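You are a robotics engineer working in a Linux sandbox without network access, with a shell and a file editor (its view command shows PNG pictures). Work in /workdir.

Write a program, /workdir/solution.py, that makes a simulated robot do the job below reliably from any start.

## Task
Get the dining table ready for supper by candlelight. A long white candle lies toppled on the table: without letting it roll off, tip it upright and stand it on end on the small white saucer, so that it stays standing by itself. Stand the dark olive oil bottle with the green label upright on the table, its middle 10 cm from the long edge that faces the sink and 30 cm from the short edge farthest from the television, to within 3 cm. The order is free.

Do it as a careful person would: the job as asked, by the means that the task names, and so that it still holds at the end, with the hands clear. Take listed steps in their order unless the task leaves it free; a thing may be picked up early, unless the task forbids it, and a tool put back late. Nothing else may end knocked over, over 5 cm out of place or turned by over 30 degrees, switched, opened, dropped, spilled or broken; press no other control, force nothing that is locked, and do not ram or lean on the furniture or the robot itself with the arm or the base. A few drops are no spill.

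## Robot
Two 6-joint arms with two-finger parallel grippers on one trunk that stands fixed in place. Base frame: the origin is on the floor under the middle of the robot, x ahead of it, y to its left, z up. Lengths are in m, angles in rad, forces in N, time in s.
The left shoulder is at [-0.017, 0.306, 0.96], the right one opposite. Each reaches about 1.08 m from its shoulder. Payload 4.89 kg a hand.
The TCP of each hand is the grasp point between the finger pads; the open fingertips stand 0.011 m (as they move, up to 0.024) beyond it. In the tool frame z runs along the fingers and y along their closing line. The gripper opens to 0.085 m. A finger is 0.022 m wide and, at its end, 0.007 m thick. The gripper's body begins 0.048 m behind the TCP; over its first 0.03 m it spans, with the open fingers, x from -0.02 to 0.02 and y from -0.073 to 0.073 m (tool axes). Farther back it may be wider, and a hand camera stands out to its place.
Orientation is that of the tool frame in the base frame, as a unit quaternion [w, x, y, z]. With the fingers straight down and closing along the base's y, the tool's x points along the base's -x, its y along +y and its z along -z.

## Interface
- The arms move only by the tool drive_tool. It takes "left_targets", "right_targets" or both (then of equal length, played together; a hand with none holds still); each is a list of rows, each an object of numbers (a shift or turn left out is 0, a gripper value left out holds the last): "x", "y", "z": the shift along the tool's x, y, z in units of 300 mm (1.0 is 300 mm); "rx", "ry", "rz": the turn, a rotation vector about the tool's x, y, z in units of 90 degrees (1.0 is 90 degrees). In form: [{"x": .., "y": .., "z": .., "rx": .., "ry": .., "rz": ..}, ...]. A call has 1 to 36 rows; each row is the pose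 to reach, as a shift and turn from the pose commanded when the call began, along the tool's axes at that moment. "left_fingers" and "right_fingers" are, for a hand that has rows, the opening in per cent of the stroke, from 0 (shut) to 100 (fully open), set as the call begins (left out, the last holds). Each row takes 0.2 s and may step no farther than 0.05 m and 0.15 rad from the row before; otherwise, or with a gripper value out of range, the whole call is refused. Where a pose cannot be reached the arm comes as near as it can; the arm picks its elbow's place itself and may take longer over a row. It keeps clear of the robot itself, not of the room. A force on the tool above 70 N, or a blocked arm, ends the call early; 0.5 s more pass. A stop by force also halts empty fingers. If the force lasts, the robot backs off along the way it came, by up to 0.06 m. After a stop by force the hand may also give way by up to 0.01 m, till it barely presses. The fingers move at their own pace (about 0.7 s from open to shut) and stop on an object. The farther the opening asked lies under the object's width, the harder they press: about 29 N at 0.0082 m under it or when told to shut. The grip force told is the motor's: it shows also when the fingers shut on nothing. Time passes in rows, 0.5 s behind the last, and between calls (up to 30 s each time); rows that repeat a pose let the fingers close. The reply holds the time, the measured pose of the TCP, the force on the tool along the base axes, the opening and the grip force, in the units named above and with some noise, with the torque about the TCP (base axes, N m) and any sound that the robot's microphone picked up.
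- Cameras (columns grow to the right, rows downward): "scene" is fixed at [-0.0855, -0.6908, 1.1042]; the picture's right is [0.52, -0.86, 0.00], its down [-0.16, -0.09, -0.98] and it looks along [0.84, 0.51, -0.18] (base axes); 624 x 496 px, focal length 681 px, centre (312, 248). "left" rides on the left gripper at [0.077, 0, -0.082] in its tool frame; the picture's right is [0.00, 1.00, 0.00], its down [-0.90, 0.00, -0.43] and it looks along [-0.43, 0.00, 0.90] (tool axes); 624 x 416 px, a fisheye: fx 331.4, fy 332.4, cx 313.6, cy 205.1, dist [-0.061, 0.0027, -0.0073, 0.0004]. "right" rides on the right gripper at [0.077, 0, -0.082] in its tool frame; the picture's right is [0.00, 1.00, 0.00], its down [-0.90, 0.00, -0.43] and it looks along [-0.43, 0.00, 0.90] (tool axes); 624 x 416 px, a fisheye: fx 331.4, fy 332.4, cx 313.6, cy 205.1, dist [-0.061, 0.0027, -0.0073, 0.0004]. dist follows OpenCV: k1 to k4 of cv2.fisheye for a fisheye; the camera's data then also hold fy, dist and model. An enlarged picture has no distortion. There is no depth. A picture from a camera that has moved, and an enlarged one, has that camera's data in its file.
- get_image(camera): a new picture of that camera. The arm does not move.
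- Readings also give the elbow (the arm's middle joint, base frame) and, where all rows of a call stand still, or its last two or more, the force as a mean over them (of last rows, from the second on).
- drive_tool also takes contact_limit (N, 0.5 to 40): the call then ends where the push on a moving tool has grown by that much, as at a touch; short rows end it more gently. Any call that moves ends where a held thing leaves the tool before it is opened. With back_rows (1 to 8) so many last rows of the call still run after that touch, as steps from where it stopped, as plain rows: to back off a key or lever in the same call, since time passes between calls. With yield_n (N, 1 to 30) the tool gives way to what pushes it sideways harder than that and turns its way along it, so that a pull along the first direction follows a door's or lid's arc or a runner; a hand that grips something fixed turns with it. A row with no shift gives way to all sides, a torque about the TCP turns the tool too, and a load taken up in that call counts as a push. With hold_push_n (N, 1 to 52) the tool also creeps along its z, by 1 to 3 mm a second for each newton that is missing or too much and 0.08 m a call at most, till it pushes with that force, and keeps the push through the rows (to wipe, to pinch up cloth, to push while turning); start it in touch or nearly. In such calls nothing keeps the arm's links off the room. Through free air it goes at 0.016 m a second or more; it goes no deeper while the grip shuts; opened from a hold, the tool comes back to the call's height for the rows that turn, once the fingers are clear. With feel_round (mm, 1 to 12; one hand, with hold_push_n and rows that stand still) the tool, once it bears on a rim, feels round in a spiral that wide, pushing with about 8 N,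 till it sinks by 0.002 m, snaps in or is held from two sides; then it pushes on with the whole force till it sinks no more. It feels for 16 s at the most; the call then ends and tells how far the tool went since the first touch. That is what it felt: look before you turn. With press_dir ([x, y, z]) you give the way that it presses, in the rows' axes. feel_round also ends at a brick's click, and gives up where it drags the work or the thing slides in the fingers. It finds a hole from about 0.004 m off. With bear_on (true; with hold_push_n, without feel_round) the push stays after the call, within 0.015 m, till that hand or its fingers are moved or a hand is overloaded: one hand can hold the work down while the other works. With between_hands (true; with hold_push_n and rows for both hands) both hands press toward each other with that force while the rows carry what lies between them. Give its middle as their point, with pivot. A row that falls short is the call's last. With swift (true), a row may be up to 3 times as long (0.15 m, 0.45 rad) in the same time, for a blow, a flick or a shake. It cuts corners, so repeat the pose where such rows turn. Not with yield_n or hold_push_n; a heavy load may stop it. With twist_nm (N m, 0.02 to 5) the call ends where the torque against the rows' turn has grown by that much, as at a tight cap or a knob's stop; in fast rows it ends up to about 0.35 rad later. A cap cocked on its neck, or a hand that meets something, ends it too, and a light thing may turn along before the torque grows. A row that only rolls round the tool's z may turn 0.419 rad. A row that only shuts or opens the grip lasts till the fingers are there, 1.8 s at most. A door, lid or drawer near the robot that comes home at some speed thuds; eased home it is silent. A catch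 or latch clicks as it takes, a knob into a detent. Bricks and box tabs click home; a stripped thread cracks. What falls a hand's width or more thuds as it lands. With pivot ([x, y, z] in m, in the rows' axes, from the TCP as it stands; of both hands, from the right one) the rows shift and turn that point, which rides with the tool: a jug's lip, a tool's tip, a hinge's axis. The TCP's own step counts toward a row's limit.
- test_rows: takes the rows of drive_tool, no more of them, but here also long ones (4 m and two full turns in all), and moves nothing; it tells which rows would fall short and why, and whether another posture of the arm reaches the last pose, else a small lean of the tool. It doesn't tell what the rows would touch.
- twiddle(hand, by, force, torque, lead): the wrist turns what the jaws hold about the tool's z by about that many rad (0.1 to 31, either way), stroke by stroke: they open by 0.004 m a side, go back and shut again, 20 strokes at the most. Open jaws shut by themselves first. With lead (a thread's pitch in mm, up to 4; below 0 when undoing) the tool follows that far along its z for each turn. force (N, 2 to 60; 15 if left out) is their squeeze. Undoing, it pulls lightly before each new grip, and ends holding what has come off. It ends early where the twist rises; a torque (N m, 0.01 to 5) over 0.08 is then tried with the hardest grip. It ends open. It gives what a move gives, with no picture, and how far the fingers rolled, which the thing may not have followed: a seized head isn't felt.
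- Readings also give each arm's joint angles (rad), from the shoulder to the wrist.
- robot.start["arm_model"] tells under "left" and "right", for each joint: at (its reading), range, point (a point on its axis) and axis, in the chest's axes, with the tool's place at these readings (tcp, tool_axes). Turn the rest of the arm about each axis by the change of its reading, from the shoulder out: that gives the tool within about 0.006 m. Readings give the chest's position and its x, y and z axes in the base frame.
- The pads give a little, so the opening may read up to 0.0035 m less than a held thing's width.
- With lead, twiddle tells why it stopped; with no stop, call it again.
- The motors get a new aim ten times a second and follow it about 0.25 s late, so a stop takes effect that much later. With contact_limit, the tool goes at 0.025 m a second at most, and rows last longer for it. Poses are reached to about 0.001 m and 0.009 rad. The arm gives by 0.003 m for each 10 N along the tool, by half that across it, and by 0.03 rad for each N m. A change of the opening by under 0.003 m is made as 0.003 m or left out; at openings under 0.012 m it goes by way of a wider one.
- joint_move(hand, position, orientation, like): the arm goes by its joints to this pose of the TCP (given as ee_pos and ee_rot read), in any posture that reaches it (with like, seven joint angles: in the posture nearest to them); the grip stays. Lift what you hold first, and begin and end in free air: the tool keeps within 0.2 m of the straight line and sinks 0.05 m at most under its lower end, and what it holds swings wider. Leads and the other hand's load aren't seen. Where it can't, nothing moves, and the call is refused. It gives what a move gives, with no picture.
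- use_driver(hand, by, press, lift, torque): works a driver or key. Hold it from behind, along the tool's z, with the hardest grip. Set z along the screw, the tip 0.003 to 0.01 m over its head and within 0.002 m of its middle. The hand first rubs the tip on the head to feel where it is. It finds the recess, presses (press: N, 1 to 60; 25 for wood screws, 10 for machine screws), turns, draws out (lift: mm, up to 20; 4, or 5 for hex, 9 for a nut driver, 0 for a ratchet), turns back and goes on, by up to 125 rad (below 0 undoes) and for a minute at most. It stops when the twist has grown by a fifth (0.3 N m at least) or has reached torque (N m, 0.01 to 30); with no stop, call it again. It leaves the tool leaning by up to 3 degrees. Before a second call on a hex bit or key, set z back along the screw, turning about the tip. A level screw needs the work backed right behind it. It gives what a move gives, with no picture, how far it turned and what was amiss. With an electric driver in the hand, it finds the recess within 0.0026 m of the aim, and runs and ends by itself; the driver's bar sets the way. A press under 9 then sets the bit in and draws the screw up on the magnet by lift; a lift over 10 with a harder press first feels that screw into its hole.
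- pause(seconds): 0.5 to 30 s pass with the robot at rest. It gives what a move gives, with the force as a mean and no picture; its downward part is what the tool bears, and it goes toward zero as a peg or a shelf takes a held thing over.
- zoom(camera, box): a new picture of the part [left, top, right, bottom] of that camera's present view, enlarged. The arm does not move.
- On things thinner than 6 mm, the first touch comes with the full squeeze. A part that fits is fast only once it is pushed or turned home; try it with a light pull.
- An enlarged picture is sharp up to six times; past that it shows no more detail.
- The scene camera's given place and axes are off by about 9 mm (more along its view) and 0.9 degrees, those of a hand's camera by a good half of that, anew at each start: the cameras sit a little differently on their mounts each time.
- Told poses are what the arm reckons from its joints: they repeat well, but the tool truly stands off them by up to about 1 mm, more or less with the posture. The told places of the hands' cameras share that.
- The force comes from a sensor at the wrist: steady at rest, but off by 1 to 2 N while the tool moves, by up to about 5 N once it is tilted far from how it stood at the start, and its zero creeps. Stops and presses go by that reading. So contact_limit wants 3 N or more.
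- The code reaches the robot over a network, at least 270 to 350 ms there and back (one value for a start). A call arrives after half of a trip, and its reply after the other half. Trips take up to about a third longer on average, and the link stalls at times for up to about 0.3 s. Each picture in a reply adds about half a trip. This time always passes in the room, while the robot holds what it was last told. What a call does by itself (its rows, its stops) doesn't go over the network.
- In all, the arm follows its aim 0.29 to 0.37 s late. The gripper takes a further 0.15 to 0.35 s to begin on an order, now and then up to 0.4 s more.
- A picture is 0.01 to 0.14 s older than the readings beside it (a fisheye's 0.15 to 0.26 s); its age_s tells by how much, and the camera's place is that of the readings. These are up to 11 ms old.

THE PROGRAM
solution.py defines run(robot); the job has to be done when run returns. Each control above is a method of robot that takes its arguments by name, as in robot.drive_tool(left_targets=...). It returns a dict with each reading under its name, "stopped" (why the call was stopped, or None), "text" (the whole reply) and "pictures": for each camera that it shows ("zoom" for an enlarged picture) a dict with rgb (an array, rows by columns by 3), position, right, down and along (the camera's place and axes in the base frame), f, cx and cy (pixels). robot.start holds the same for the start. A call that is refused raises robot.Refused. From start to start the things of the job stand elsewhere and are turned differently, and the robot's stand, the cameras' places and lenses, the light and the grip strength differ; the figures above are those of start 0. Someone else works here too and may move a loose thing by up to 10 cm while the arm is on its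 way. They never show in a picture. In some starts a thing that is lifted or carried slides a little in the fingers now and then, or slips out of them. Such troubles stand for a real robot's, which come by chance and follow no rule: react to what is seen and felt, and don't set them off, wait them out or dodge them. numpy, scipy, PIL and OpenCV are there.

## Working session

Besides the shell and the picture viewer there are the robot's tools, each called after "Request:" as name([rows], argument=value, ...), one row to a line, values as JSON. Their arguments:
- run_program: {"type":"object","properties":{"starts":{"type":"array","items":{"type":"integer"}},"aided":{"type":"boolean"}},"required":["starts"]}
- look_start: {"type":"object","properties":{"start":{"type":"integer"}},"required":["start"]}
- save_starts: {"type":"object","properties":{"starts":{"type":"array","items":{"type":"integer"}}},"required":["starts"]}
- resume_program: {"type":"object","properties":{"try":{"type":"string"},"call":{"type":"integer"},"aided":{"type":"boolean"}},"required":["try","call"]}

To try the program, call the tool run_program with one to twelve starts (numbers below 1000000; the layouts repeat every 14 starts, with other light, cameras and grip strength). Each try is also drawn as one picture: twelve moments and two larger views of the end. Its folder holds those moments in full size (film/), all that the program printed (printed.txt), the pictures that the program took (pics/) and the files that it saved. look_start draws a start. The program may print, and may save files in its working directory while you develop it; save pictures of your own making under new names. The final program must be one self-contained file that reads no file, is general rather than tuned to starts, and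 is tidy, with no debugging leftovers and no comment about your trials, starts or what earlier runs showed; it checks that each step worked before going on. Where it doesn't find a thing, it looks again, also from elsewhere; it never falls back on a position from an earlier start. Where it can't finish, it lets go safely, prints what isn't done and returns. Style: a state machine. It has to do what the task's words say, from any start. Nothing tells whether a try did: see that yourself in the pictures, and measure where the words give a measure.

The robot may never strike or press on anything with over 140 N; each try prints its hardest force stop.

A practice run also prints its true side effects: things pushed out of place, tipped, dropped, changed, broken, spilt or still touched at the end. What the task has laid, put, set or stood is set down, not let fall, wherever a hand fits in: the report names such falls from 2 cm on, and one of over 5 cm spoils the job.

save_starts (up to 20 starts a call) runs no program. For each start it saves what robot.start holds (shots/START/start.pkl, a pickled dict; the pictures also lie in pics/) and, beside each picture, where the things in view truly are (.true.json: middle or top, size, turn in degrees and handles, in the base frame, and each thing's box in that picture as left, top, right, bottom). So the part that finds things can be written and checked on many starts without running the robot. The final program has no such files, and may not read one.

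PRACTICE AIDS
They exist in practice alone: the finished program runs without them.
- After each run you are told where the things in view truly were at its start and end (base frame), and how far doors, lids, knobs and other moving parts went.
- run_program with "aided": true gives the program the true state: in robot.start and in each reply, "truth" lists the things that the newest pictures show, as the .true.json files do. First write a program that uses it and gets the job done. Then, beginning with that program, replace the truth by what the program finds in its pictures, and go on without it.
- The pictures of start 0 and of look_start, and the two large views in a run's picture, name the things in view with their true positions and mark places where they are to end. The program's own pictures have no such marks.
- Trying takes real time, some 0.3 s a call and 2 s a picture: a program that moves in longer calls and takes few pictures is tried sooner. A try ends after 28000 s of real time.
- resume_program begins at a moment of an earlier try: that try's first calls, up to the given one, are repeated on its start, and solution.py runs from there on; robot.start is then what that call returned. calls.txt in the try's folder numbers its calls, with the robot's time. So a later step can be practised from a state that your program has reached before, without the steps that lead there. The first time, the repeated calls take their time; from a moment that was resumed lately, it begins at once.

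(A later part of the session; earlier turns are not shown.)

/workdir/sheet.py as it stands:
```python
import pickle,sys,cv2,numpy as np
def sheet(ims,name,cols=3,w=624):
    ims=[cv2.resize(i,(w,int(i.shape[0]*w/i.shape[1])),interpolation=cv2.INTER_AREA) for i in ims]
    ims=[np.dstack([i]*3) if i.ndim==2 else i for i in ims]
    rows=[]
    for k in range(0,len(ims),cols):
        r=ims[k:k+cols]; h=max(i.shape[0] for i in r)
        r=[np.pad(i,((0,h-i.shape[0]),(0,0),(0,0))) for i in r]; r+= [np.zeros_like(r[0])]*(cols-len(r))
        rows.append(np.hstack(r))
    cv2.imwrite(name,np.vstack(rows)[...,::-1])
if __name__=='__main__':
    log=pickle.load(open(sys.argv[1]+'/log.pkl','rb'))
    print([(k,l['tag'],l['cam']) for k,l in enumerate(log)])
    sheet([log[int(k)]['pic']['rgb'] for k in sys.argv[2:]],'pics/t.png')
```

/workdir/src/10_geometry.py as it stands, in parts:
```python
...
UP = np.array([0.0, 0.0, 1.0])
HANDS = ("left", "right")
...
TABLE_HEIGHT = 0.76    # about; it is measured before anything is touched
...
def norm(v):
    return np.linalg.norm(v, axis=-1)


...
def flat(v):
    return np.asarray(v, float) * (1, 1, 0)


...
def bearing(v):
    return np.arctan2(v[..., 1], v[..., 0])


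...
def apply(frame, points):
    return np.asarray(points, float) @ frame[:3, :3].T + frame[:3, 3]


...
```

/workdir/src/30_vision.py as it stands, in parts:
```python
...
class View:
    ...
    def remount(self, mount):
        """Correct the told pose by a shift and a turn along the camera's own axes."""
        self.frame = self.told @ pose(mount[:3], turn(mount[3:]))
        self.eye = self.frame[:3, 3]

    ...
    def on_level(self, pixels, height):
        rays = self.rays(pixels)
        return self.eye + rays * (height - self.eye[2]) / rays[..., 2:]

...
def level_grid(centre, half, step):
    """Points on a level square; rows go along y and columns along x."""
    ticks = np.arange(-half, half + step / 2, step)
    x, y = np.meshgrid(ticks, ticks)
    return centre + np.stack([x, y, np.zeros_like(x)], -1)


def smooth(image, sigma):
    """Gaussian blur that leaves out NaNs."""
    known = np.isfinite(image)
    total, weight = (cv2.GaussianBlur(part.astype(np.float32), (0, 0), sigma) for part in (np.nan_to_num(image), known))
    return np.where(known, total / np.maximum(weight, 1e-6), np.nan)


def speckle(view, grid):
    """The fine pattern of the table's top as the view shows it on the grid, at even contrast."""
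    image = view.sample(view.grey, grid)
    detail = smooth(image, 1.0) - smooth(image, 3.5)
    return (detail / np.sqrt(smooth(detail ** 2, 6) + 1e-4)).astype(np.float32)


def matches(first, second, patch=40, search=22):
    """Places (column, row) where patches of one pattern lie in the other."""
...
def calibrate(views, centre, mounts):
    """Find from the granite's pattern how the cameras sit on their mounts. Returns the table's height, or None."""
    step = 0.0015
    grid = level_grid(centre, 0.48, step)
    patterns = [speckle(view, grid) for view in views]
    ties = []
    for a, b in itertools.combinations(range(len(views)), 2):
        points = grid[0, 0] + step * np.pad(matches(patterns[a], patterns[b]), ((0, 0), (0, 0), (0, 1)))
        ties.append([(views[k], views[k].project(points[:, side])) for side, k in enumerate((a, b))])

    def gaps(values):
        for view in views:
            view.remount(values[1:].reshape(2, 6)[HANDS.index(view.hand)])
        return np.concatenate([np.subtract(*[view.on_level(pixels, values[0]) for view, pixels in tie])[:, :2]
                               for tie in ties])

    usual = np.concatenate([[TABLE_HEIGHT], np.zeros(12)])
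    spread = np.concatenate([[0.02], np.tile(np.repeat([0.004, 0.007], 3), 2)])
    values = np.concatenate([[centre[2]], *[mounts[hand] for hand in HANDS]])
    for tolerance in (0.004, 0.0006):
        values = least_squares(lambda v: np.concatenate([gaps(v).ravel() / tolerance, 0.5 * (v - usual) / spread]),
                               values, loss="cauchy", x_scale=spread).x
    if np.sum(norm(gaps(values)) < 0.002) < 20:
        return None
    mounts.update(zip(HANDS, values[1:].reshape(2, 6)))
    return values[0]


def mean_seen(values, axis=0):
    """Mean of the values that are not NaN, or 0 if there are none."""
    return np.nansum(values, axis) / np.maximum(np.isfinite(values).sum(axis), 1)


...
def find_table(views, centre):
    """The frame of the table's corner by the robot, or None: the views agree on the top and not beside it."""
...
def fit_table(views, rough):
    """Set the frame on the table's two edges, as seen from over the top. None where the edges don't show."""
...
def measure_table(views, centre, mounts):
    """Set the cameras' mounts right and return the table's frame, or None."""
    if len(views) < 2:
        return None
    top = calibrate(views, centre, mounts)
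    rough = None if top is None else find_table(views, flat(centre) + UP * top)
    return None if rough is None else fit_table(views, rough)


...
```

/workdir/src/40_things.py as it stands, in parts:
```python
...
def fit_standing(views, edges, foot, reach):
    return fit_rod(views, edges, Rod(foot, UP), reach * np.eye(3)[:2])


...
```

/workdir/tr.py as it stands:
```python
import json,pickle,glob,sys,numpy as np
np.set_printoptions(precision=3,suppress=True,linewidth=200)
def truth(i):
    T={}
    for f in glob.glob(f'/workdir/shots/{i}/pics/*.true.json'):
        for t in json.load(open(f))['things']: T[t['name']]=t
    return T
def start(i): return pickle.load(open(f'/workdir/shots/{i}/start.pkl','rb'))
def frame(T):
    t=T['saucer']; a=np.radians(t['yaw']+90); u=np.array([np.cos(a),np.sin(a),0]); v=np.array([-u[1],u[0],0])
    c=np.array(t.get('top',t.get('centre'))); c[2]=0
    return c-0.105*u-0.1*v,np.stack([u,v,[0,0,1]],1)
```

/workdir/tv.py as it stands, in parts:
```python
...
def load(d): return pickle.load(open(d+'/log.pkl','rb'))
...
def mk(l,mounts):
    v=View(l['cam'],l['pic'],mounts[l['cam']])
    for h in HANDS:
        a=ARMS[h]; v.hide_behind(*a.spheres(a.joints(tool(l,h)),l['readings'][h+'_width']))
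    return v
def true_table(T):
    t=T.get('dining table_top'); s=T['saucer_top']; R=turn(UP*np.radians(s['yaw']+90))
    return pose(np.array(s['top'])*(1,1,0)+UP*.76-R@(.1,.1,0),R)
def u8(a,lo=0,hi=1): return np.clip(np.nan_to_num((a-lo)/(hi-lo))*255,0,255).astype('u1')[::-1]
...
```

Request:
run_program(starts=[30,31,32,33,34,35,36,37,38,39,40,41], aided=true)

```text
start 30: the program ran to its end; ended at 252 s after 118 calls; force stops 0; side effects: none; picture: runs/009_start30/film.png
truly, at the start (base frame, m): candle middle [0.728, -0.346, 0.769], turned -135.0 degrees; saucer top [0.622, -0.297, 0.764], turned -135.0 degrees; olive oil bottle middle [0.92, -0.136, 0.905], turned 81.0 degrees; dining table top [1.28, -0.445, 0.76], turned -135.0 degrees; olive oil bottle lid middle [0.92, -0.136, 1.044], turned 81.0 degrees; saucer middle [0.622, -0.297, 0.771], turned -135.0 degrees
truly, at the end (base frame, m): candle middle [0.621, -0.297, 0.839], turned 175.0 degrees; saucer top [0.622, -0.297, 0.764], turned -135.0 degrees; olive oil bottle middle [0.759, -0.443, 0.904], turned 81.0 degrees; dining table top [1.28, -0.445, 0.76], turned -135.0 degrees; olive oil bottle lid middle [0.759, -0.443, 1.043], turned 81.0 degrees; saucer middle [0.622, -0.297, 0.771], turned -135.0 degrees

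start 31: the program ran to its end; ended at 240 s after 121 calls; force stops 0; side effects: none; picture: runs/009_start31/film.png
truly, at the start (base frame, m): candle middle [0.81, 0.27, 0.769], turned -90.0 degrees; saucer top [0.7, 0.23, 0.764], turned -90.0 degrees; olive oil bottle middle [0.852, 0.473, 0.905], turned -119.0 degrees; dining table top [1.27, 0.59, 0.76], turned -90.0 degrees; olive oil bottle lid middle [0.852, 0.473, 1.044], turned -119.0 degrees; woven place mat middle [0.785, 0.62, 0.761], its own corners [[0.61, 0.885, 0.761], [0.61, 0.355, 0.761], [0.96, 0.355, 0.761], [0.96, 0.885, 0.761]], 100% lying open
truly, at the end (base frame, m): candle middle [0.7, 0.229, 0.839], turned -106.0 degrees; saucer top [0.7, 0.23, 0.764], turned -90.0 degrees; olive oil bottle middle [0.896, 0.227, 0.904], turned -179.0 degrees; olive oil bottle lid middle [0.896, 0.227, 1.043], turned -179.0 degrees; saucer middle [0.7, 0.23, 0.771], turned -90.0 degrees

start 32: the program ran to its end; ended at 227 s after 114 calls; force stops 0; side effects: none; picture: runs/009_start32/film.png
truly, at the start (base frame, m): candle middle [0.81, 0.22, 0.769], turned -90.0 degrees; saucer top [0.7, 0.18, 0.764], turned -90.0 degrees; olive oil bottle middle [0.776, 0.506, 0.905], turned -51.0 degrees; olive oil bottle lid middle [0.776, 0.506, 1.044], turned -51.0 degrees
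truly, at the end (base frame, m): candle middle [0.7, 0.179, 0.839], turned -86.0 degrees; saucer top [0.7, 0.18, 0.764], turned -90.0 degrees; olive oil bottle middle [0.899, 0.174, 0.904], turned -132.0 degrees; dining table top [1.27, 0.54, 0.76], turned -90.0 degrees; olive oil bottle lid middle [0.899, 0.174, 1.043], turned -132.0 degrees; saucer middle [0.7, 0.18, 0.771], turned -90.0 degrees

start 33: the program ran to its end; ended at 269 s after 137 calls; force stops 0; side effects: none; picture: runs/009_start33/film.png
truly, at the start (base frame, m): candle middle [0.81, 0.32, 0.769], turned -90.0 degrees; saucer top [0.7, 0.28, 0.764], turned -90.0 degrees; olive oil bottle middle [0.854, 0.458, 0.905], turned -148.0 degrees; olive oil bottle lid middle [0.854, 0.461, 1.045], turned -148.0 degrees; saucer middle [0.7, 0.28, 0.771], turned -90.0 degrees
truly, at the end (base frame, m): candle middle [0.699, 0.278, 0.839], turned -103.0 degrees; saucer top [0.7, 0.28, 0.764], turned -90.0 degrees; olive oil bottle middle [0.902, 0.27, 0.904], turned -173.0 degrees; dining table top [1.27, 0.64, 0.76], turned -90.0 degrees; olive oil bottle lid middle [0.902, 0.27, 1.043], turned -173.0 degrees; saucer middle [0.7, 0.28, 0.771], turned -90.0 degrees

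start 34: the program ran to its end; ended at 285 s after 131 calls; force stops 0; side effects: none; picture: runs/009_start34/film.png
truly, at the start (base frame, m): candle middle [0.764, -0.311, 0.769], turned -135.0 degrees; saucer top [0.658, -0.262, 0.764], turned -135.0 degrees; olive oil bottle middle [0.965, -0.159, 0.905], turned -38.0 degrees; dining table top [1.315, -0.41, 0.76], turned -135.0 degrees; saucer middle [0.658, -0.262, 0.771], turned -135.0 degrees; olive oil bottle lid middle [0.965, -0.159, 1.044], turned -38.0 degrees
truly, at the end (base frame, m): candle middle [0.659, -0.262, 0.839], turned 138.0 degrees; saucer top [0.658, -0.261, 0.764], turned -135.0 degrees; olive oil bottle middle [0.793, -0.408, 0.904], turned -39.0 degrees; dining table top [1.315, -0.41, 0.76], turned -135.0 degrees; olive oil bottle lid middle [0.793, -0.408, 1.043], turned -39.0 degrees; saucer middle [0.658, -0.261, 0.771], turned -135.0 degrees

start 35: the program ran to its end; ended at 253 s after 118 calls; force stops 0; side effects: none; picture: runs/009_start35/film.png
truly, at the start (base frame, m): candle middle [0.728, -0.346, 0.769], turned -135.0 degrees; saucer top [0.622, -0.297, 0.764], turned -135.0 degrees; olive oil bottle middle [0.924, -0.21, 0.905], turned 178.0 degrees; saucer middle [0.622, -0.297, 0.771], turned -135.0 degrees; olive oil bottle lid middle [0.924, -0.21, 1.044], turned 178.0 degrees
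truly, at the end (base frame, m): candle middle [0.622, -0.297, 0.839], turned 162.0 degrees; saucer top [0.622, -0.297, 0.764], turned -135.0 degrees; olive oil bottle middle [0.759, -0.44, 0.904], turned 179.0 degrees; dining table top [1.28, -0.445, 0.76], turned -135.0 degrees; olive oil bottle lid middle [0.759, -0.44, 1.043], turned 179.0 degrees; saucer middle [0.622, -0.297, 0.771], turned -135.0 degrees

start 36: the program ran to its end; ended at 239 s after 117 calls; force stops 0; side effects: none; picture: runs/009_start36/film.png
truly, at the start (base frame, m): candle middle [0.81, 0.27, 0.769], turned -90.0 degrees; saucer top [0.7, 0.23, 0.764], turned -90.0 degrees; olive oil bottle middle [0.849, 0.489, 0.905], turned 31.0 degrees; olive oil bottle lid middle [0.849, 0.489, 1.044], turned 31.0 degrees; saucer middle [0.7, 0.23, 0.771], turned -90.0 degrees
truly, at the end (base frame, m): candle middle [0.699, 0.23, 0.839], turned 18.0 degrees; saucer top [0.7, 0.23, 0.764], turned -90.0 degrees; olive oil bottle middle [0.897, 0.225, 0.904], turned -29.0 degrees; dining table top [1.27, 0.59, 0.76], turned -90.0 degrees; olive oil bottle lid middle [0.897, 0.225, 1.043], turned -29.0 degrees; saucer middle [0.7, 0.23, 0.771], turned -90.0 degrees

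start 37: the program ran to its end; ended at 88 s after 36 calls; force stops 0; side effects: none; picture: runs/009_start37/film.png
truly, at the start (base frame, m): candle middle [0.728, -0.346, 0.769], turned -135.0 degrees; saucer top [0.622, -0.297, 0.764], turned -135.0 degrees; olive oil bottle middle [0.881, -0.278, 0.905], turned -12.0 degrees; dining table top [1.28, -0.445, 0.76], turned -135.0 degrees
truly, at the end (base frame, m): candle middle [0.728, -0.346, 0.769], turned -135.0 degrees; saucer top [0.622, -0.297, 0.764], turned -135.0 degrees; olive oil bottle middle [0.881, -0.278, 0.905], turned -12.0 degrees; dining table top [1.28, -0.445, 0.76], turned -135.0 degrees; olive oil bottle lid middle [0.882, -0.277, 1.045], turned -12.0 degrees

start 38: the program ran to its end; ended at 231 s after 114 calls; force stops 0; side effects: none; picture: runs/009_start38/film.png
truly, at the start (base frame, m): candle middle [0.81, 0.22, 0.769], turned -90.0 degrees; saucer top [0.7, 0.18, 0.764], turned -90.0 degrees; olive oil bottle middle [0.839, 0.378, 0.905], turned 31.0 degrees; olive oil bottle lid middle [0.839, 0.379, 1.045], turned 31.0 degrees; woven place mat middle [0.785, 0.57, 0.761], its own corners [[0.61, 0.835, 0.761], [0.61, 0.305, 0.761], [0.96, 0.305, 0.761], [0.96, 0.835, 0.761]], 100% lying open; saucer middle [0.7, 0.18, 0.771], turned -90.0 degrees
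truly, at the end (base frame, m): candle middle [0.701, 0.179, 0.839], turned -30.0 degrees; saucer top [0.7, 0.18, 0.764], turned -90.0 degrees; olive oil bottle middle [0.895, 0.174, 0.904], turned -9.0 degrees; dining table top [1.27, 0.54, 0.76], turned -90.0 degrees; olive oil bottle lid middle [0.895, 0.174, 1.043], turned -9.0 degrees; saucer middle [0.7, 0.18, 0.771], turned -90.0 degrees

start 39: the program ran to its end; ended at 247 s after 120 calls; force stops 0; side effects: none; picture: runs/009_start39/film.png
truly, at the start (base frame, m): candle middle [0.81, 0.27, 0.769], turned -90.0 degrees; saucer top [0.7, 0.23, 0.764], turned -90.0 degrees; olive oil bottle middle [0.795, 0.52, 0.905], turned 119.0 degrees; olive oil bottle lid middle [0.795, 0.52, 1.044], turned 119.0 degrees; saucer middle [0.7, 0.23, 0.771], turned -90.0 degrees
truly, at the end (base frame, m): candle middle [0.701, 0.23, 0.839], turned -30.0 degrees; saucer top [0.7, 0.23, 0.764], turned -90.0 degrees; olive oil bottle middle [0.895, 0.226, 0.904], turned 49.0 degrees; dining table top [1.27, 0.59, 0.76], turned -90.0 degrees; olive oil bottle lid middle [0.895, 0.226, 1.043], turned 49.0 degrees; saucer middle [0.7, 0.23, 0.771], turned -90.0 degrees

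start 40: the program ran to its end; ended at 244 s after 118 calls; force stops 0; side effects: none; picture: runs/009_start40/film.png
truly, at the start (base frame, m): candle middle [0.81, 0.22, 0.769], turned -90.0 degrees; saucer top [0.7, 0.18, 0.764], turned -90.0 degrees; olive oil bottle middle [0.863, 0.498, 0.905], turned -22.0 degrees
truly, at the end (base frame, m): candle middle [0.7, 0.179, 0.839], turned -119.0 degrees; saucer top [0.7, 0.18, 0.764], turned -90.0 degrees; olive oil bottle middle [0.897, 0.174, 0.904], turned -32.0 degrees; dining table top [1.27, 0.54, 0.76], turned -90.0 degrees; olive oil bottle lid middle [0.897, 0.174, 1.043], turned -32.0 degrees; saucer middle [0.7, 0.18, 0.771], turned -90.0 degrees

start 41: the program ran to its end; ended at 235 s after 118 calls; force stops 0; side effects: none; picture: runs/009_start41/film.png
truly, at the start (base frame, m): candle middle [0.86, 0.27, 0.769], turned -90.0 degrees; saucer top [0.75, 0.23, 0.764], turned -90.0 degrees; olive oil bottle middle [0.939, 0.402, 0.905], turned 64.0 degrees; saucer middle [0.75, 0.23, 0.771], turned -90.0 degrees; olive oil bottle lid middle [0.94, 0.404, 1.045], turned 64.0 degrees
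truly, at the end (base frame, m): candle middle [0.75, 0.229, 0.839], turned -65.0 degrees; saucer top [0.75, 0.23, 0.764], turned -90.0 degrees; olive oil bottle middle [0.944, 0.226, 0.904], turned 53.0 degrees; olive oil bottle lid middle [0.944, 0.226, 1.043], turned 53.0 degrees; saucer middle [0.75, 0.23, 0.771], turned -90.0 degrees
```

```bash
cd /workdir; for s in 30 31 32 33 34 35 36 37 38 39 40 41; do echo "== $s"; grep -v -E "^      (fit|wick|plan)|^[0-9]+ [a-z_]+ pics|^Done" runs/009_start$s/out.txt | cut -c1-250; done; cat runs/009_start37/out.txt
```

```text
== 30
saucer in table frame [0.102  0.105  0.0124] yaw -44.76 top 0.7586
== 31
saucer in table frame [0.1024 0.1053 0.0133] yaw 0.02 top 0.7577
== 32
saucer in table frame [0.1013 0.1048 0.0103] yaw -0.07 top 0.7607
== 33
the bottle has slid in the fingers
the bottle has slid in the fingers
saucer in table frame [0.102  0.106  0.0139] yaw 0.12 top 0.7571
== 34
saucer in table frame [0.1011 0.106  0.0134] yaw -44.83 top 0.7576
== 35
saucer in table frame [0.1029 0.1049 0.0123] yaw -44.75 top 0.7587
== 36
saucer in table frame [0.1019 0.105  0.0114] yaw -0.06 top 0.7596
== 37
measure_table: the table's corner is not in sight
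measure_table: the table's corner is not in sight
NOT done: standing the candle on the saucer
NOT done: standing the bottle in its place
== 38
saucer in table frame [0.1029 0.1057 0.0129] yaw 0.04 top 0.7581
== 39
saucer in table frame [0.1015 0.1039 0.0123] yaw 0.16 top 0.7587
== 40
saucer in table frame [0.1013 0.105  0.0126] yaw 0.05 top 0.7584
== 41
saucer in table frame [0.1013 0.1043 0.0133] yaw 0.14 top 0.7577
44 measure_table pics 0-8 b None [0.881, -0.278, 0.905] t1 c None [0.728, -0.346, 0.769] t0 s None [0.622, -0.297, 0.771] t0 w0.0851 F[-0.7, -0.3, 0.0]
measure_table: the table's corner is not in sight
44 recover pics 8-8 b None [0.881, -0.278, 0.905] t1 c None [0.728, -0.346, 0.769] t0 s None [0.622, -0.297, 0.771] t0 w0.0851 F[-0.7, -0.3, 0.0]
88 measure_table pics 8-16 b None [0.881, -0.278, 0.905] t1 c None [0.728, -0.346, 0.769] t0 s None [0.622, -0.297, 0.771] t0 w0.0851 F[-0.9, 0.1, -0.4]
measure_table: the table's corner is not in sight
88 recover pics 16-16 b None [0.881, -0.278, 0.905] t1 c None [0.728, -0.346, 0.769] t0 s None [0.622, -0.297, 0.771] t0 w0.0851 F[-0.9, 0.1, -0.4]
NOT done: standing the candle on the saucer
NOT done: standing the bottle in its place
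```

```bash
cd /workdir; python sheet.py runs/009_start37 0 1 2 3 4 5; cat tv.py
```

```text
[(0, 'measure_table', 'left'), (1, 'measure_table', 'right'), (2, 'measure_table', 'left'), (3, 'measure_table', 'right'), (4, 'measure_table', 'right'), (5, 'measure_table', 'left'), (6, 'measure_table', 'left'), (7, 'measure_table', 'right'), (8, 'measure_table', 'left'), (9, 'measure_table', 'right'), (10, 'measure_table', 'left'), (11, 'measure_table', 'right'), (12, 'measure_table', 'right'), (13, 'measure_table', 'left'), (14, 'measure_table', 'left'), (15, 'measure_table', 'right')]
import pickle,glob,sys,time,numpy as np
np.set_printoptions(precision=4,suppress=True,linewidth=220)
from sheet import sheet
import tr
for f in ('10_geometry','20_motion','30_vision','40_things','50_plans'): exec(open(f'/workdir/src/{f}.py').read())
ARMS={h:Arm(h,tr.start(0)) for h in HANDS}
RUNS=sorted(glob.glob('runs/007_*')+glob.glob('runs/005_*'))
def load(d): return pickle.load(open(d+'/log.pkl','rb'))
def tool(l,h):
    w,x,y,z=l['readings'][h+'_ee_rot']; return pose(l['readings'][h+'_ee_pos'],Rotation.from_quat([x,y,z,w]).as_matrix())
def mk(l,mounts):
    v=View(l['cam'],l['pic'],mounts[l['cam']])
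    for h in HANDS:
        a=ARMS[h]; v.hide_behind(*a.spheres(a.joints(tool(l,h)),l['readings'][h+'_width']))
    return v
def true_table(T):
    t=T.get('dining table_top'); s=T['saucer_top']; R=turn(UP*np.radians(s['yaw']+90))
    return pose(np.array(s['top'])*(1,1,0)+UP*.76-R@(.1,.1,0),R)
def u8(a,lo=0,hi=1): return np.clip(np.nan_to_num((a-lo)/(hi-lo))*255,0,255).astype('u1')[::-1]
def draw(l,v,rods,radius=.009,length=.15):
    im=l['pic']['rgb'].copy(); hid=cv2.resize(np.isfinite(v.cover).astype('u1'),None,fx=4,fy=4,interpolation=0)[2:im.shape[0]+2,2:im.shape[1]+2]>0
    im[hid]=im[hid]*.7+np.array([0,0,70])
    for r,c in zip(rods,((255,0,0),(0,255,0),(255,255,0))):
        if r is None: continue
        m=r.at(np.linspace(0,length,12)); n=unit(np.cross(r.axis,m-v.eye))
        for p in v.project(np.concatenate([m+radius*n,m-radius*n])): cv2.circle(im,tuple(int(round(x)) for x in p),2,c,-1)
    return im
```

View /workdir/pics/t.png

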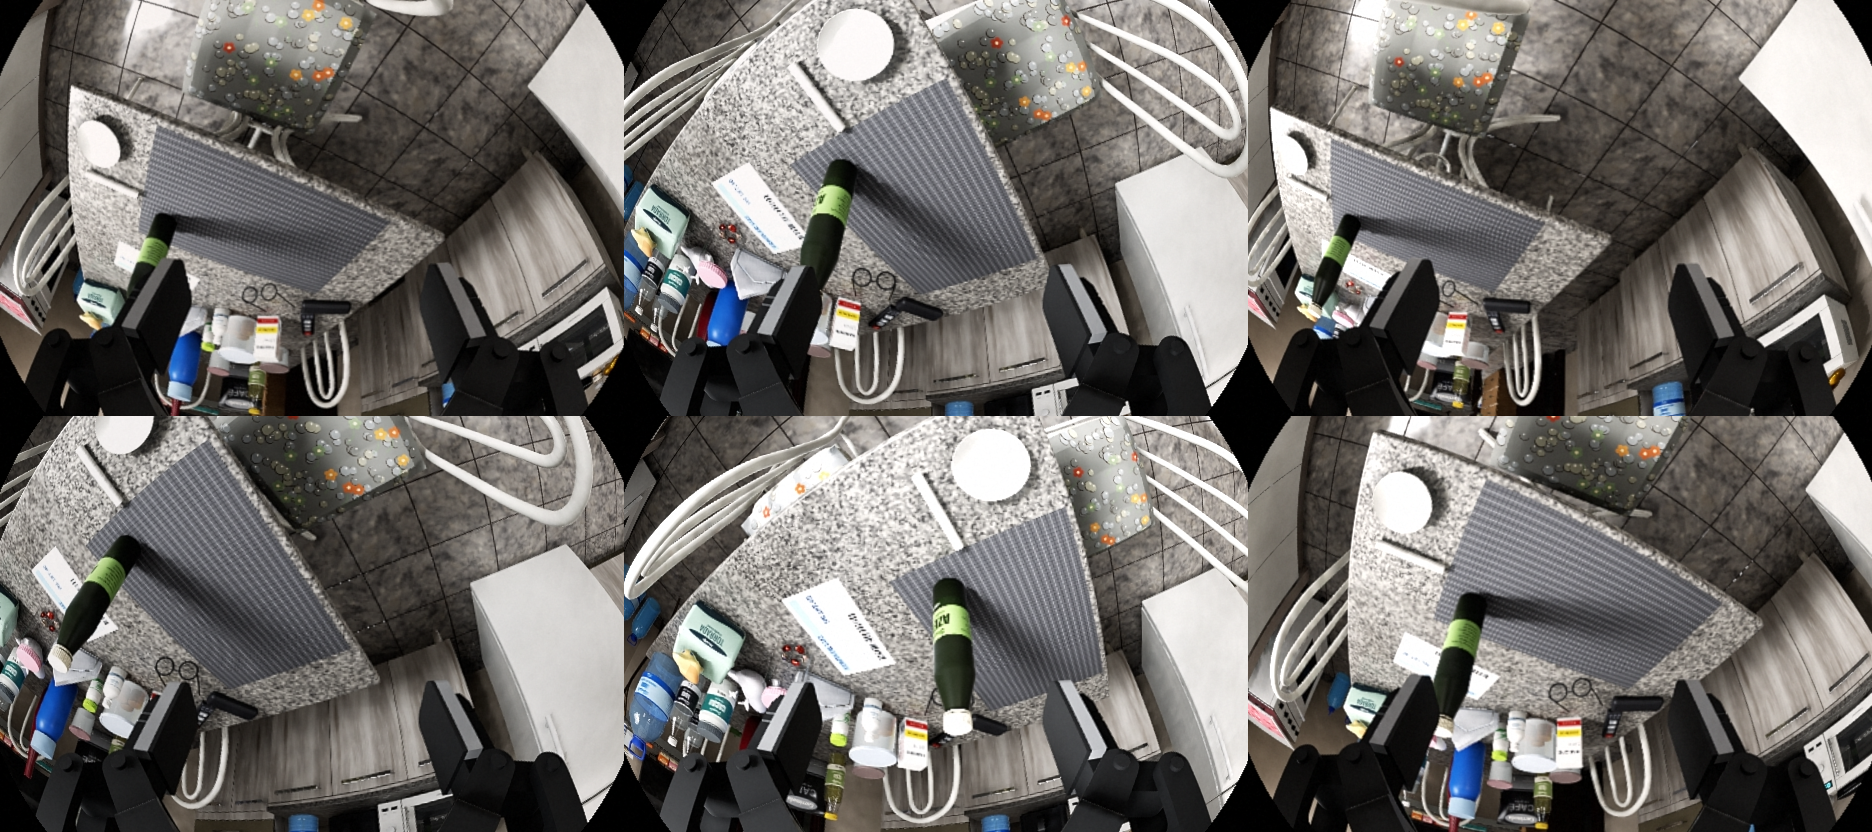

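```bash
cd /workdir; cat > t_tab.py <<'E'
from tv import *
import sys
d=sys.argv[1]; log=load(d); T=log[0]['truth']; TT=true_table(log[-1]['truth'])
print('true',TT[:3,3])
mounts={h:np.zeros(6) for h in HANDS}
ims=[]
for n,mid in ((2,(.8,0,.76)),(4,(.85,.2,.76)),(6,(.85,-.2,.76)),(8,(1,0,.76))):
    mid=np.array(mid); views=[mk(l,mounts) for l in log[:n]]
    top=calibrate(views,mid,mounts); print(n,'top',top,mounts)
    if top is None: continue
    rough=find_table(views,flat(mid)+UP*top)
    print('  rough',None if rough is None else (rough[:3,3],np.degrees(bearing(rough[:3,0]))))
    if rough is not None:
        t=fit_table(views,rough); print('  fit',None if t is None else (t[:3,3],np.degrees(bearing(t[:3,0]))))
    grid=level_grid(flat(mid)+UP*top,.56,.002); P=[speckle(v,grid) for v in views]
    ag=np.array([smooth(a*b,3) for a,b in itertools.combinations(P,2)])
    ims.append(u8(mean_seen(np.clip(ag,0,.6)-.25),-.3,.4))
if ims: sheet(ims,'pics/t.png',cols=4,w=400)
E
python t_tab.py runs/009_start37
```

```text
true [ 0.481 -0.297  0.76 ]
2 top 1.2596869089792013 {'left': array([-0.234,  0.   , -0.   ,  0.   , -0.   , -0.   ]), 'right': array([ 0.234, -0.   ,  0.001, -0.   , -0.   ,  0.   ])}
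  rough None
4 top 0.7600045302731364 {'left': array([-0.295, -0.   ,  0.001, -0.008, -0.003, -0.025]), 'right': array([ 0.125,  0.   , -0.001,  0.002,  0.004,  0.007])}
  rough None
6 top 0.7132495454169252 {'left': array([ 0.   , -0.035,  0.033, -0.01 , -0.008, -0.017]), 'right': array([0.368, 0.068, 0.129, 0.001, 0.003, 0.005])}
  rough None
8 top 0.7251488597612483 {'left': array([ 0.045, -0.053,  0.001, -0.01 , -0.008, -0.017]), 'right': array([0.424, 0.074, 0.118, 0.003, 0.005, 0.005])}
  rough None
```

```bash
cd /workdir; python - <<'E'
import re
p='src/30_vision.py'; s=open(p).read()
s=s.replace('''                               values, loss="cauchy", x_scale=spread).x''','''                               values, loss="cauchy", x_scale=spread, bounds=(usual - 4 * spread, usual + 4 * spread)).x''')
s=s.replace('''    top = calibrate(views, centre, mounts)
    rough = None if top is None else find_table(views, flat(centre) + UP * top)
    return None if rough is None else fit_table(views, rough)
''','''    trial = dict(mounts)
    top = calibrate(views, centre, trial)
    rough = None if top is None else find_table(views, flat(centre) + UP * top)
    table = None if rough is None else fit_table(views, rough)
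    if table is not None:
        mounts.update(trial)
    for view in views:
        view.remount(mounts[view.hand])
    return table
''')
open(p,'w').write(s)
E
python t_tab.py runs/009_start37
cat > t_tab2.py <<'E'
from tv import *
import sys,glob
for d in sorted(glob.glob(sys.argv[1])):
    log=load(d); TT=true_table(log[-1]['truth']); n=sum(l['tag']=='measure_table' for l in log)
    mounts={h:np.zeros(6) for h in HANDS}; mid=np.array((.8,0,.76))
    views=[mk(l,mounts) for l in log[:2]]
    grid=level_grid(mid,.48,.0015); m=matches(*[speckle(v,grid) for v in views])
    t=measure_table(views,mid,mounts)
    print(d,n,len(m),None if t is None else (1000*(t[:3,3]-TT[:3,3])).round(1), np.abs(np.array([mounts[h] for h in HANDS])).max(0), np.abs(np.array([log[-1]['mounts'][h] for h in HANDS])).max(0))
E
python t_tab2.py 'runs/00[89]_*'
```

```text
true [ 0.481 -0.297  0.76 ]
2 top 0.7873604585737004 {'left': array([-0.006,  0.002,  0.002, -0.007, -0.009, -0.015]), 'right': array([ 0.016, -0.001,  0.   ,  0.   ,  0.009,  0.007])}
  rough (array([ 0.464, -0.269,  0.787]), np.float64(-46.0))
  fit (array([ 0.469, -0.281,  0.787]), np.float64(-44.591665263335656))
4 top 0.74937459153774 {'left': array([ 0.016, -0.   ,  0.016, -0.009, -0.009, -0.016]), 'right': array([0.007, 0.002, 0.015, 0.002, 0.008, 0.006])}
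  rough (array([ 0.578, -0.176,  0.749]), np.float64(-46.75948008481279))
  fit None
6 top 0.7399350134999949 {'left': array([ 0.016, -0.016,  0.016, -0.011, -0.009, -0.016]), 'right': array([ 0.015, -0.01 ,  0.016,  0.002,  0.004,  0.007])}
  rough (array([ 0.469, -0.285,  0.74 ]), np.float64(-45.24051991518721))
  fit (array([ 0.474, -0.284,  0.74 ]), np.float64(-45.15994772524694))
8 top 0.7430959573791283 {'left': array([ 0.016, -0.016,  0.01 , -0.01 , -0.009, -0.016]), 'right': array([ 0.016, -0.011,  0.011,  0.002,  0.006,  0.007])}
  rough (array([ 0.485, -0.258,  0.743]), np.float64(-46.0))
  fit (array([ 0.47 , -0.284,  0.743]), np.float64(-45.03313372071674))
runs/008_start13 3 62 [-8.5 -8.1  8.6] [0.003 0.001 0.003 0.007 0.002 0.006] [0.003 0.004 0.003 0.006 0.011 0.01 ]
runs/008_start9 3 58 [-5.3  8.9  9.8] [0.004 0.001 0.003 0.005 0.001 0.003] [0.006 0.003 0.005 0.004 0.002 0.004]
runs/009_start30 3 69 [-7.1  9.1 14.2] [0.004 0.001 0.003 0.004 0.004 0.002] [0.003 0.003 0.009 0.005 0.01  0.007]
runs/009_start31 3 79 [ 1.8 -6.6  4.5] [0.006 0.002 0.002 0.008 0.004 0.004] [0.005 0.005 0.01  0.004 0.006 0.006]
runs/009_start32 3 83 [-7.7 -2.9  9.4] [0.003 0.001 0.001 0.004 0.003 0.012] [0.004 0.005 0.008 0.001 0.008 0.011]
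runs/009_start33 3 71 [-11.2 -14.6  14. ] [0.004 0.005 0.007 0.012 0.005 0.011] [0.003 0.002 0.004 0.008 0.004 0.015]
runs/009_start34 3 65 [-8.4  2.6 10.1] [0.004 0.002 0.002 0.006 0.008 0.01 ] [0.002 0.004 0.002 0.006 0.011 0.009]
runs/009_start35 3 60 [-8.7  5.2 17.5] [0.005 0.001 0.004 0.007 0.01  0.006] [0.005 0.005 0.008 0.007 0.009 0.005]
runs/009_start36 3 77 [ -6.5 -10.4  12.7] [0.005 0.001 0.006 0.003 0.002 0.008] [0.004 0.002 0.008 0.005 0.002 0.007]
runs/009_start37 16 74 [-11.6  16.   27.4] [0.016 0.002 0.002 0.007 0.009 0.015] [0.791 0.796 0.12  0.01  0.007 0.019]
runs/009_start38 3 51 [ 5.3 -7.5  4. ] [0.002 0.005 0.011 0.011 0.003 0.003] [0.004 0.009 0.014 0.01  0.003 0.002]
runs/009_start39 3 86 [-2.  -2.4  3.8] [0.004 0.002 0.003 0.006 0.004 0.006] [0.003 0.001 0.004 0.004 0.001 0.006]
runs/009_start40 3 88 [-7.2 -4.2  7.9] [0.004 0.002 0.002 0.003 0.004 0.002] [0.003 0.005 0.003 0.002 0.001 0.005]
runs/009_start41 3 67 [-0.1 -8.  -3. ] [0.004 0.002 0.002 0.005 0.001 0.001] [0.005 0.001 0.008 0.006 0.002 0.005]
```

```bash
cd /workdir; python - <<'E'
p='src/30_vision.py'; s=open(p).read()
a=s.index('    def gaps(values):'); b=s.index('    mounts.update(zip(HANDS')
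s=s[:a]+'''    def gaps(values):
        """By what angle the views disagree on each matched patch."""
        for view in views:
            view.remount(values[1:].reshape(2, 6)[HANDS.index(view.hand)])
        apart = [np.subtract(*[view.on_level(pixels, values[0]) for view, pixels in tie])[:, :2] for tie in ties]
        return np.concatenate(apart) / np.mean([view.eye[2] - values[0] for view in views])

    def misfit(values, tolerance):
        errors = gaps(values).ravel() / tolerance
        return np.concatenate([np.sign(errors) * np.sqrt(np.log1p(errors ** 2)), PW * (values - usual) / spread])

    usual = np.concatenate([[TABLE_HEIGHT], np.zeros(12)])
    spread = np.concatenate([[0.02], np.tile(np.repeat([0.004, 0.007], 3), 2)])
    values = np.concatenate([[centre[2]], *[mounts[hand] for hand in HANDS]])
    for tolerance in (0.008, 0.0012):
        values = least_squares(misfit, values, x_scale=spread, args=(tolerance,)).x
    if np.sum(norm(gaps(values)) < 0.004) < 20:
        return None
'''+s[b:]
open(p,'w').write(s)
E
cat > t_tab3.py <<'E'
from tv import *
import tv,sys,glob
for PW in map(float,sys.argv[2:]):
  tv.PW=PW; R=[]
  for d in sorted(glob.glob(sys.argv[1])):
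    log=load(d); T=log[-1]['truth']; TT=true_table(T); n=sum(l['tag']=='measure_table' for l in log)
    mounts={h:np.zeros(6) for h in HANDS}; mid=np.array((.8,0,.76))
    views=[mk(l,mounts) for l in log[:8]]
    t=measure_table(views[:2],mid,mounts)
    e1=1000*(t[:3,3]-TT[:3,3]); mid=apply(t,(.15,.2,0))
    t=measure_table(views,mid,mounts); e2=1000*(apply(np.linalg.inv(TT),t[:3,3]))
    s,_=fit_standing(views[3:],saucer_edges,apply(t,(.1,.1,0)),.015)
    e3=1000*(s.foot-log[0]['truth'].get('saucer_top',T['saucer_top'])['top'])[:2]
    R.append(np.r_[e1,e2,e3]); print(d,R[-1].round(1),flush=True)
  print(PW,'mean',np.mean(R,0).round(1),'sd',np.std(R,0).round(1))
E
time python t_tab3.py 'runs/00[89]_*' 1 > o1.txt & python t_tab3.py 'runs/00[89]_*' 0.5 > o2.txt; wait; cat o1.txt; tail -1 o2.txt
```

```text
runs/008_start13 [-5.3 -6.6  2.  -2.2 -4.5 -0.4  0.3 -0.2]
runs/008_start9 [-4.9  5.7  2.1  0.1 -6.   0.6  0.2 -0.9]
runs/009_start30 [-6.8  3.5  5.5 -1.7 -5.4 -1.3 -0.4 -0.2]
runs/009_start31 [ 3.  -5.5 -4.6 -2.2 -5.5 -2.4 -0.5 -1. ]
runs/009_start32 [-4.9 -1.2  1.4 -1.3 -4.8  0.7  0.4 -0.9]
runs/009_start33 [ -7.5 -10.9   3.8  -1.7  -6.7  -2.9  -0.1  -1.4]
runs/009_start34 [-6.7 -2.1  1.7 -0.7 -6.  -2.3 -0.6  0. ]
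runs/009_start35 [-8.  -0.6  7.9 -2.3 -5.3 -1.3 -1.3  0.3]
runs/009_start36 [-4.  -8.   4.9 -2.  -4.8 -0.4  0.4 -0.5]
runs/009_start37 [-9.1 -2.9  2.9 -8.1 -6.7 -0.7 -5.5  2.9]
runs/009_start38 [ 4.9 -7.7 -0.6 -3.  -5.7 -2.  -1.1 -1.4]
runs/009_start39 [-0.6 -0.3 -4.4 -1.1 -4.3 -1.3  0.9  0.4]
runs/009_start40 [-4.6 -4.8  0.5 -1.4 -4.8 -1.6  0.2 -0.9]
runs/009_start41 [ 2.5 -6.5 -9.6 -1.1 -4.6 -2.3  0.1 -0.1]
1.0 mean [-3.7 -3.4  1.  -2.  -5.4 -1.3 -0.5 -0.3] sd [4.3 4.4 4.4 1.8 0.8 1.1 1.5 1.1]
0.5 mean [-3.8 -3.3  1.  -3.2 -4.8 -1.4 -0.9  0.8] sd [4.6 4.4 4.6 6.  1.9 1.1 3.  4.8]
real	1m23.184s
user	1m20.762s
sys	0m1.568s
```

```bash
cd /workdir; sed -i 's/PW \* (values - usual)/(values - usual)/' src/30_vision.py; cat > t_res.py <<'E'
from tv import *
import sys
d=sys.argv[1]; log=load(d); mounts={h:np.zeros(6) for h in HANDS}; mid=np.array((.85,-.25,.76)) if len(sys.argv)<3 else np.array((.85,.3,.76))
views=[mk(l,mounts) for l in log[:8]]
for k in range(2):
    top=calibrate(views,mid,mounts); print(top,mounts); mid[2]=top
print([ (l['pic']['age_s'] if 'age_s' in l['pic'] else None) for l in log[:8]]); print({k:v for k,v in log[0]['pic'].items() if k!='rgb'});print({k:v for k,v in log[1]['pic'].items() if k!='rgb'})
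grid=level_grid(mid,.48,.0015); P=[speckle(v,grid) for v in views]
for a,b in itertools.combinations(range(8),2):
    m=matches(P[a],P[b]); e=(m[:,0]-m[:,1])*1.5
    print(a,b,views[a].hand[0],views[b].hand[0],len(m),np.median(e,0).round(1),np.median(norm(e)).round(1))
E
python t_res.py runs/009_start37
```

```text
0.7573689681924424 {'left': array([ 0.011, -0.004,  0.002, -0.01 , -0.009, -0.016]), 'right': array([ 0.011, -0.   ,  0.   ,  0.003,  0.006,  0.007])}
0.7572849736009076 {'left': array([ 0.014, -0.004,  0.002, -0.01 , -0.009, -0.016]), 'right': array([0.013, 0.001, 0.001, 0.003, 0.005, 0.007])}
[0.162, 0.21, 0.191, 0.213, 0.205, 0.183, 0.174, 0.214]
{'position': array([0.466, 0.223, 1.259]), 'right': array([ 0.295,  0.956, -0.003]), 'down': array([ 0.696, -0.212,  0.686]), 'along': array([ 0.655, -0.204, -0.727]), 'f': 331.4, 'cx': 313.6, 'cy': 205.1, 'fy': 332.4, 'dist': array([-0.061,  0.003, -0.007,  0.   ]), 'model': 'fisheye', 'age_s': 0.162}
{'position': array([ 0.466, -0.224,  1.26 ]), 'right': array([-0.296,  0.955,  0.004]), 'down': array([0.694, 0.212, 0.688]), 'along': array([ 0.656,  0.206, -0.726]), 'f': 331.4, 'cx': 313.6, 'cy': 205.1, 'fy': 332.4, 'dist': array([-0.061,  0.003, -0.007,  0.   ]), 'model': 'fisheye', 'age_s': 0.21}
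0 1 l r 105 [-0.2 -0. ] 0.5
0 2 l l 77 [0.3 0. ] 0.5
0 3 l r 94 [-0.3 -0. ] 0.5
0 4 l r 101 [0.3 0.1] 0.7
0 5 l l 125 [-0.1 -0. ] 0.4
0 6 l l 100 [-0.  -0.2] 0.4
0 7 l r 90 [ 0.1 -0. ] 0.4
1 2 r l 72 [ 0.5 -0.2] 0.8
1 3 r r 121 [-0.  0.] 0.5
1 4 r r 146 [ 0.6 -0.1] 0.7
1 5 r l 124 [0.  0.1] 0.4
1 6 r l 106 [ 0.3 -0.2] 0.6
1 7 r r 138 [ 0.4 -0.1] 0.5
2 3 l r 57 [-0.6  0.1] 0.9
2 4 l r 72 [-0.1  0.2] 0.7
2 5 l l 74 [-0.5  0. ] 0.7
2 6 l l 75 [-0.4 -0.2] 0.6
2 7 l r 48 [-0.3  0.1] 0.7
3 4 r r 103 [0.5 0.2] 0.9
3 5 r l 147 [ 0. -0.] 0.6
3 6 r l 90 [ 0.4 -0.2] 0.6
3 7 r r 99 [ 0.3 -0. ] 0.6
4 5 r l 125 [-0.5  0.1] 0.7
4 6 r l 105 [-0.3 -0.3] 0.6
4 7 r r 123 [-0.2 -0.1] 0.4
5 6 l l 109 [ 0.3 -0.2] 0.5
5 7 l r 103 [ 0.3 -0.1] 0.4
6 7 l r 94 [-0.   0.1] 0.5
```

```bash
cd /workdir; sed -i 's/, (values - usual) \/ spread\])/, PW * (values - usual) \/ spread])/' src/30_vision.py; python t_tab3.py 'runs/00[89]_*' 2 > o1.txt & python t_tab3.py 'runs/00[89]_*' 3.5 > o2.txt; wait; cat o1.txt; tail -1 o2.txt; grep 37 o2.txt
```

```text
runs/008_start13 [-4.6 -6.3  1.6 -2.2 -4.6 -0.4  0.3 -0.2]
runs/008_start9 [-5.2  5.4  2.2  0.3 -6.1  0.5  0.1 -0.9]
runs/009_start30 [-6.6  3.7  5.3 -1.5 -5.5 -1.3 -0.4 -0.2]
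runs/009_start31 [ 1.7 -5.8 -4.2 -2.5 -5.2 -2.4 -0.5 -1. ]
runs/009_start32 [-3.4 -1.4  1.2 -1.4 -4.9  0.7  0.4 -0.9]
runs/009_start33 [ -6.2 -10.7   3.6  -1.7  -6.2  -2.9  -0.1  -1.4]
runs/009_start34 [-5.7 -2.3  1.3 -0.9 -5.9 -2.2 -0.6  0. ]
runs/009_start35 [-7.8 -1.   7.1 -2.2 -5.5 -1.3 -1.3  0.3]
runs/009_start36 [-3.4 -8.3  4.7 -1.9 -4.9 -0.4  0.4 -0.4]
runs/009_start37 [-8.3 -2.8  2.3 -4.  -9.  -0.5 -4.1 -1.3]
runs/009_start38 [ 4.4 -7.6 -1.4 -3.  -5.6 -2.  -1.1 -1.4]
runs/009_start39 [-0.8 -1.6 -4.  -1.2 -4.2 -1.3  1.   0.4]
runs/009_start40 [-4.2 -5.2  0.4 -1.2 -5.1 -1.6  0.2 -0.9]
runs/009_start41 [ 1.8 -6.9 -9.2 -1.2 -4.4 -2.3  0.1 -0.1]
2.0 mean [-3.4 -3.6  0.8 -1.8 -5.5 -1.2 -0.4 -0.6] sd [3.7 4.4 4.2 1.  1.1 1.1 1.2 0.6]
3.5 mean [-3.4 -3.5  0.4 -1.8 -5.4 -1.2 -0.4 -0.6] sd [3.5 4.4 4.  1.1 0.8 1.1 1.1 0.7]
runs/009_start37 [-7.7 -2.5  0.8 -4.7 -7.3 -0.5 -3.9 -2.4]
```

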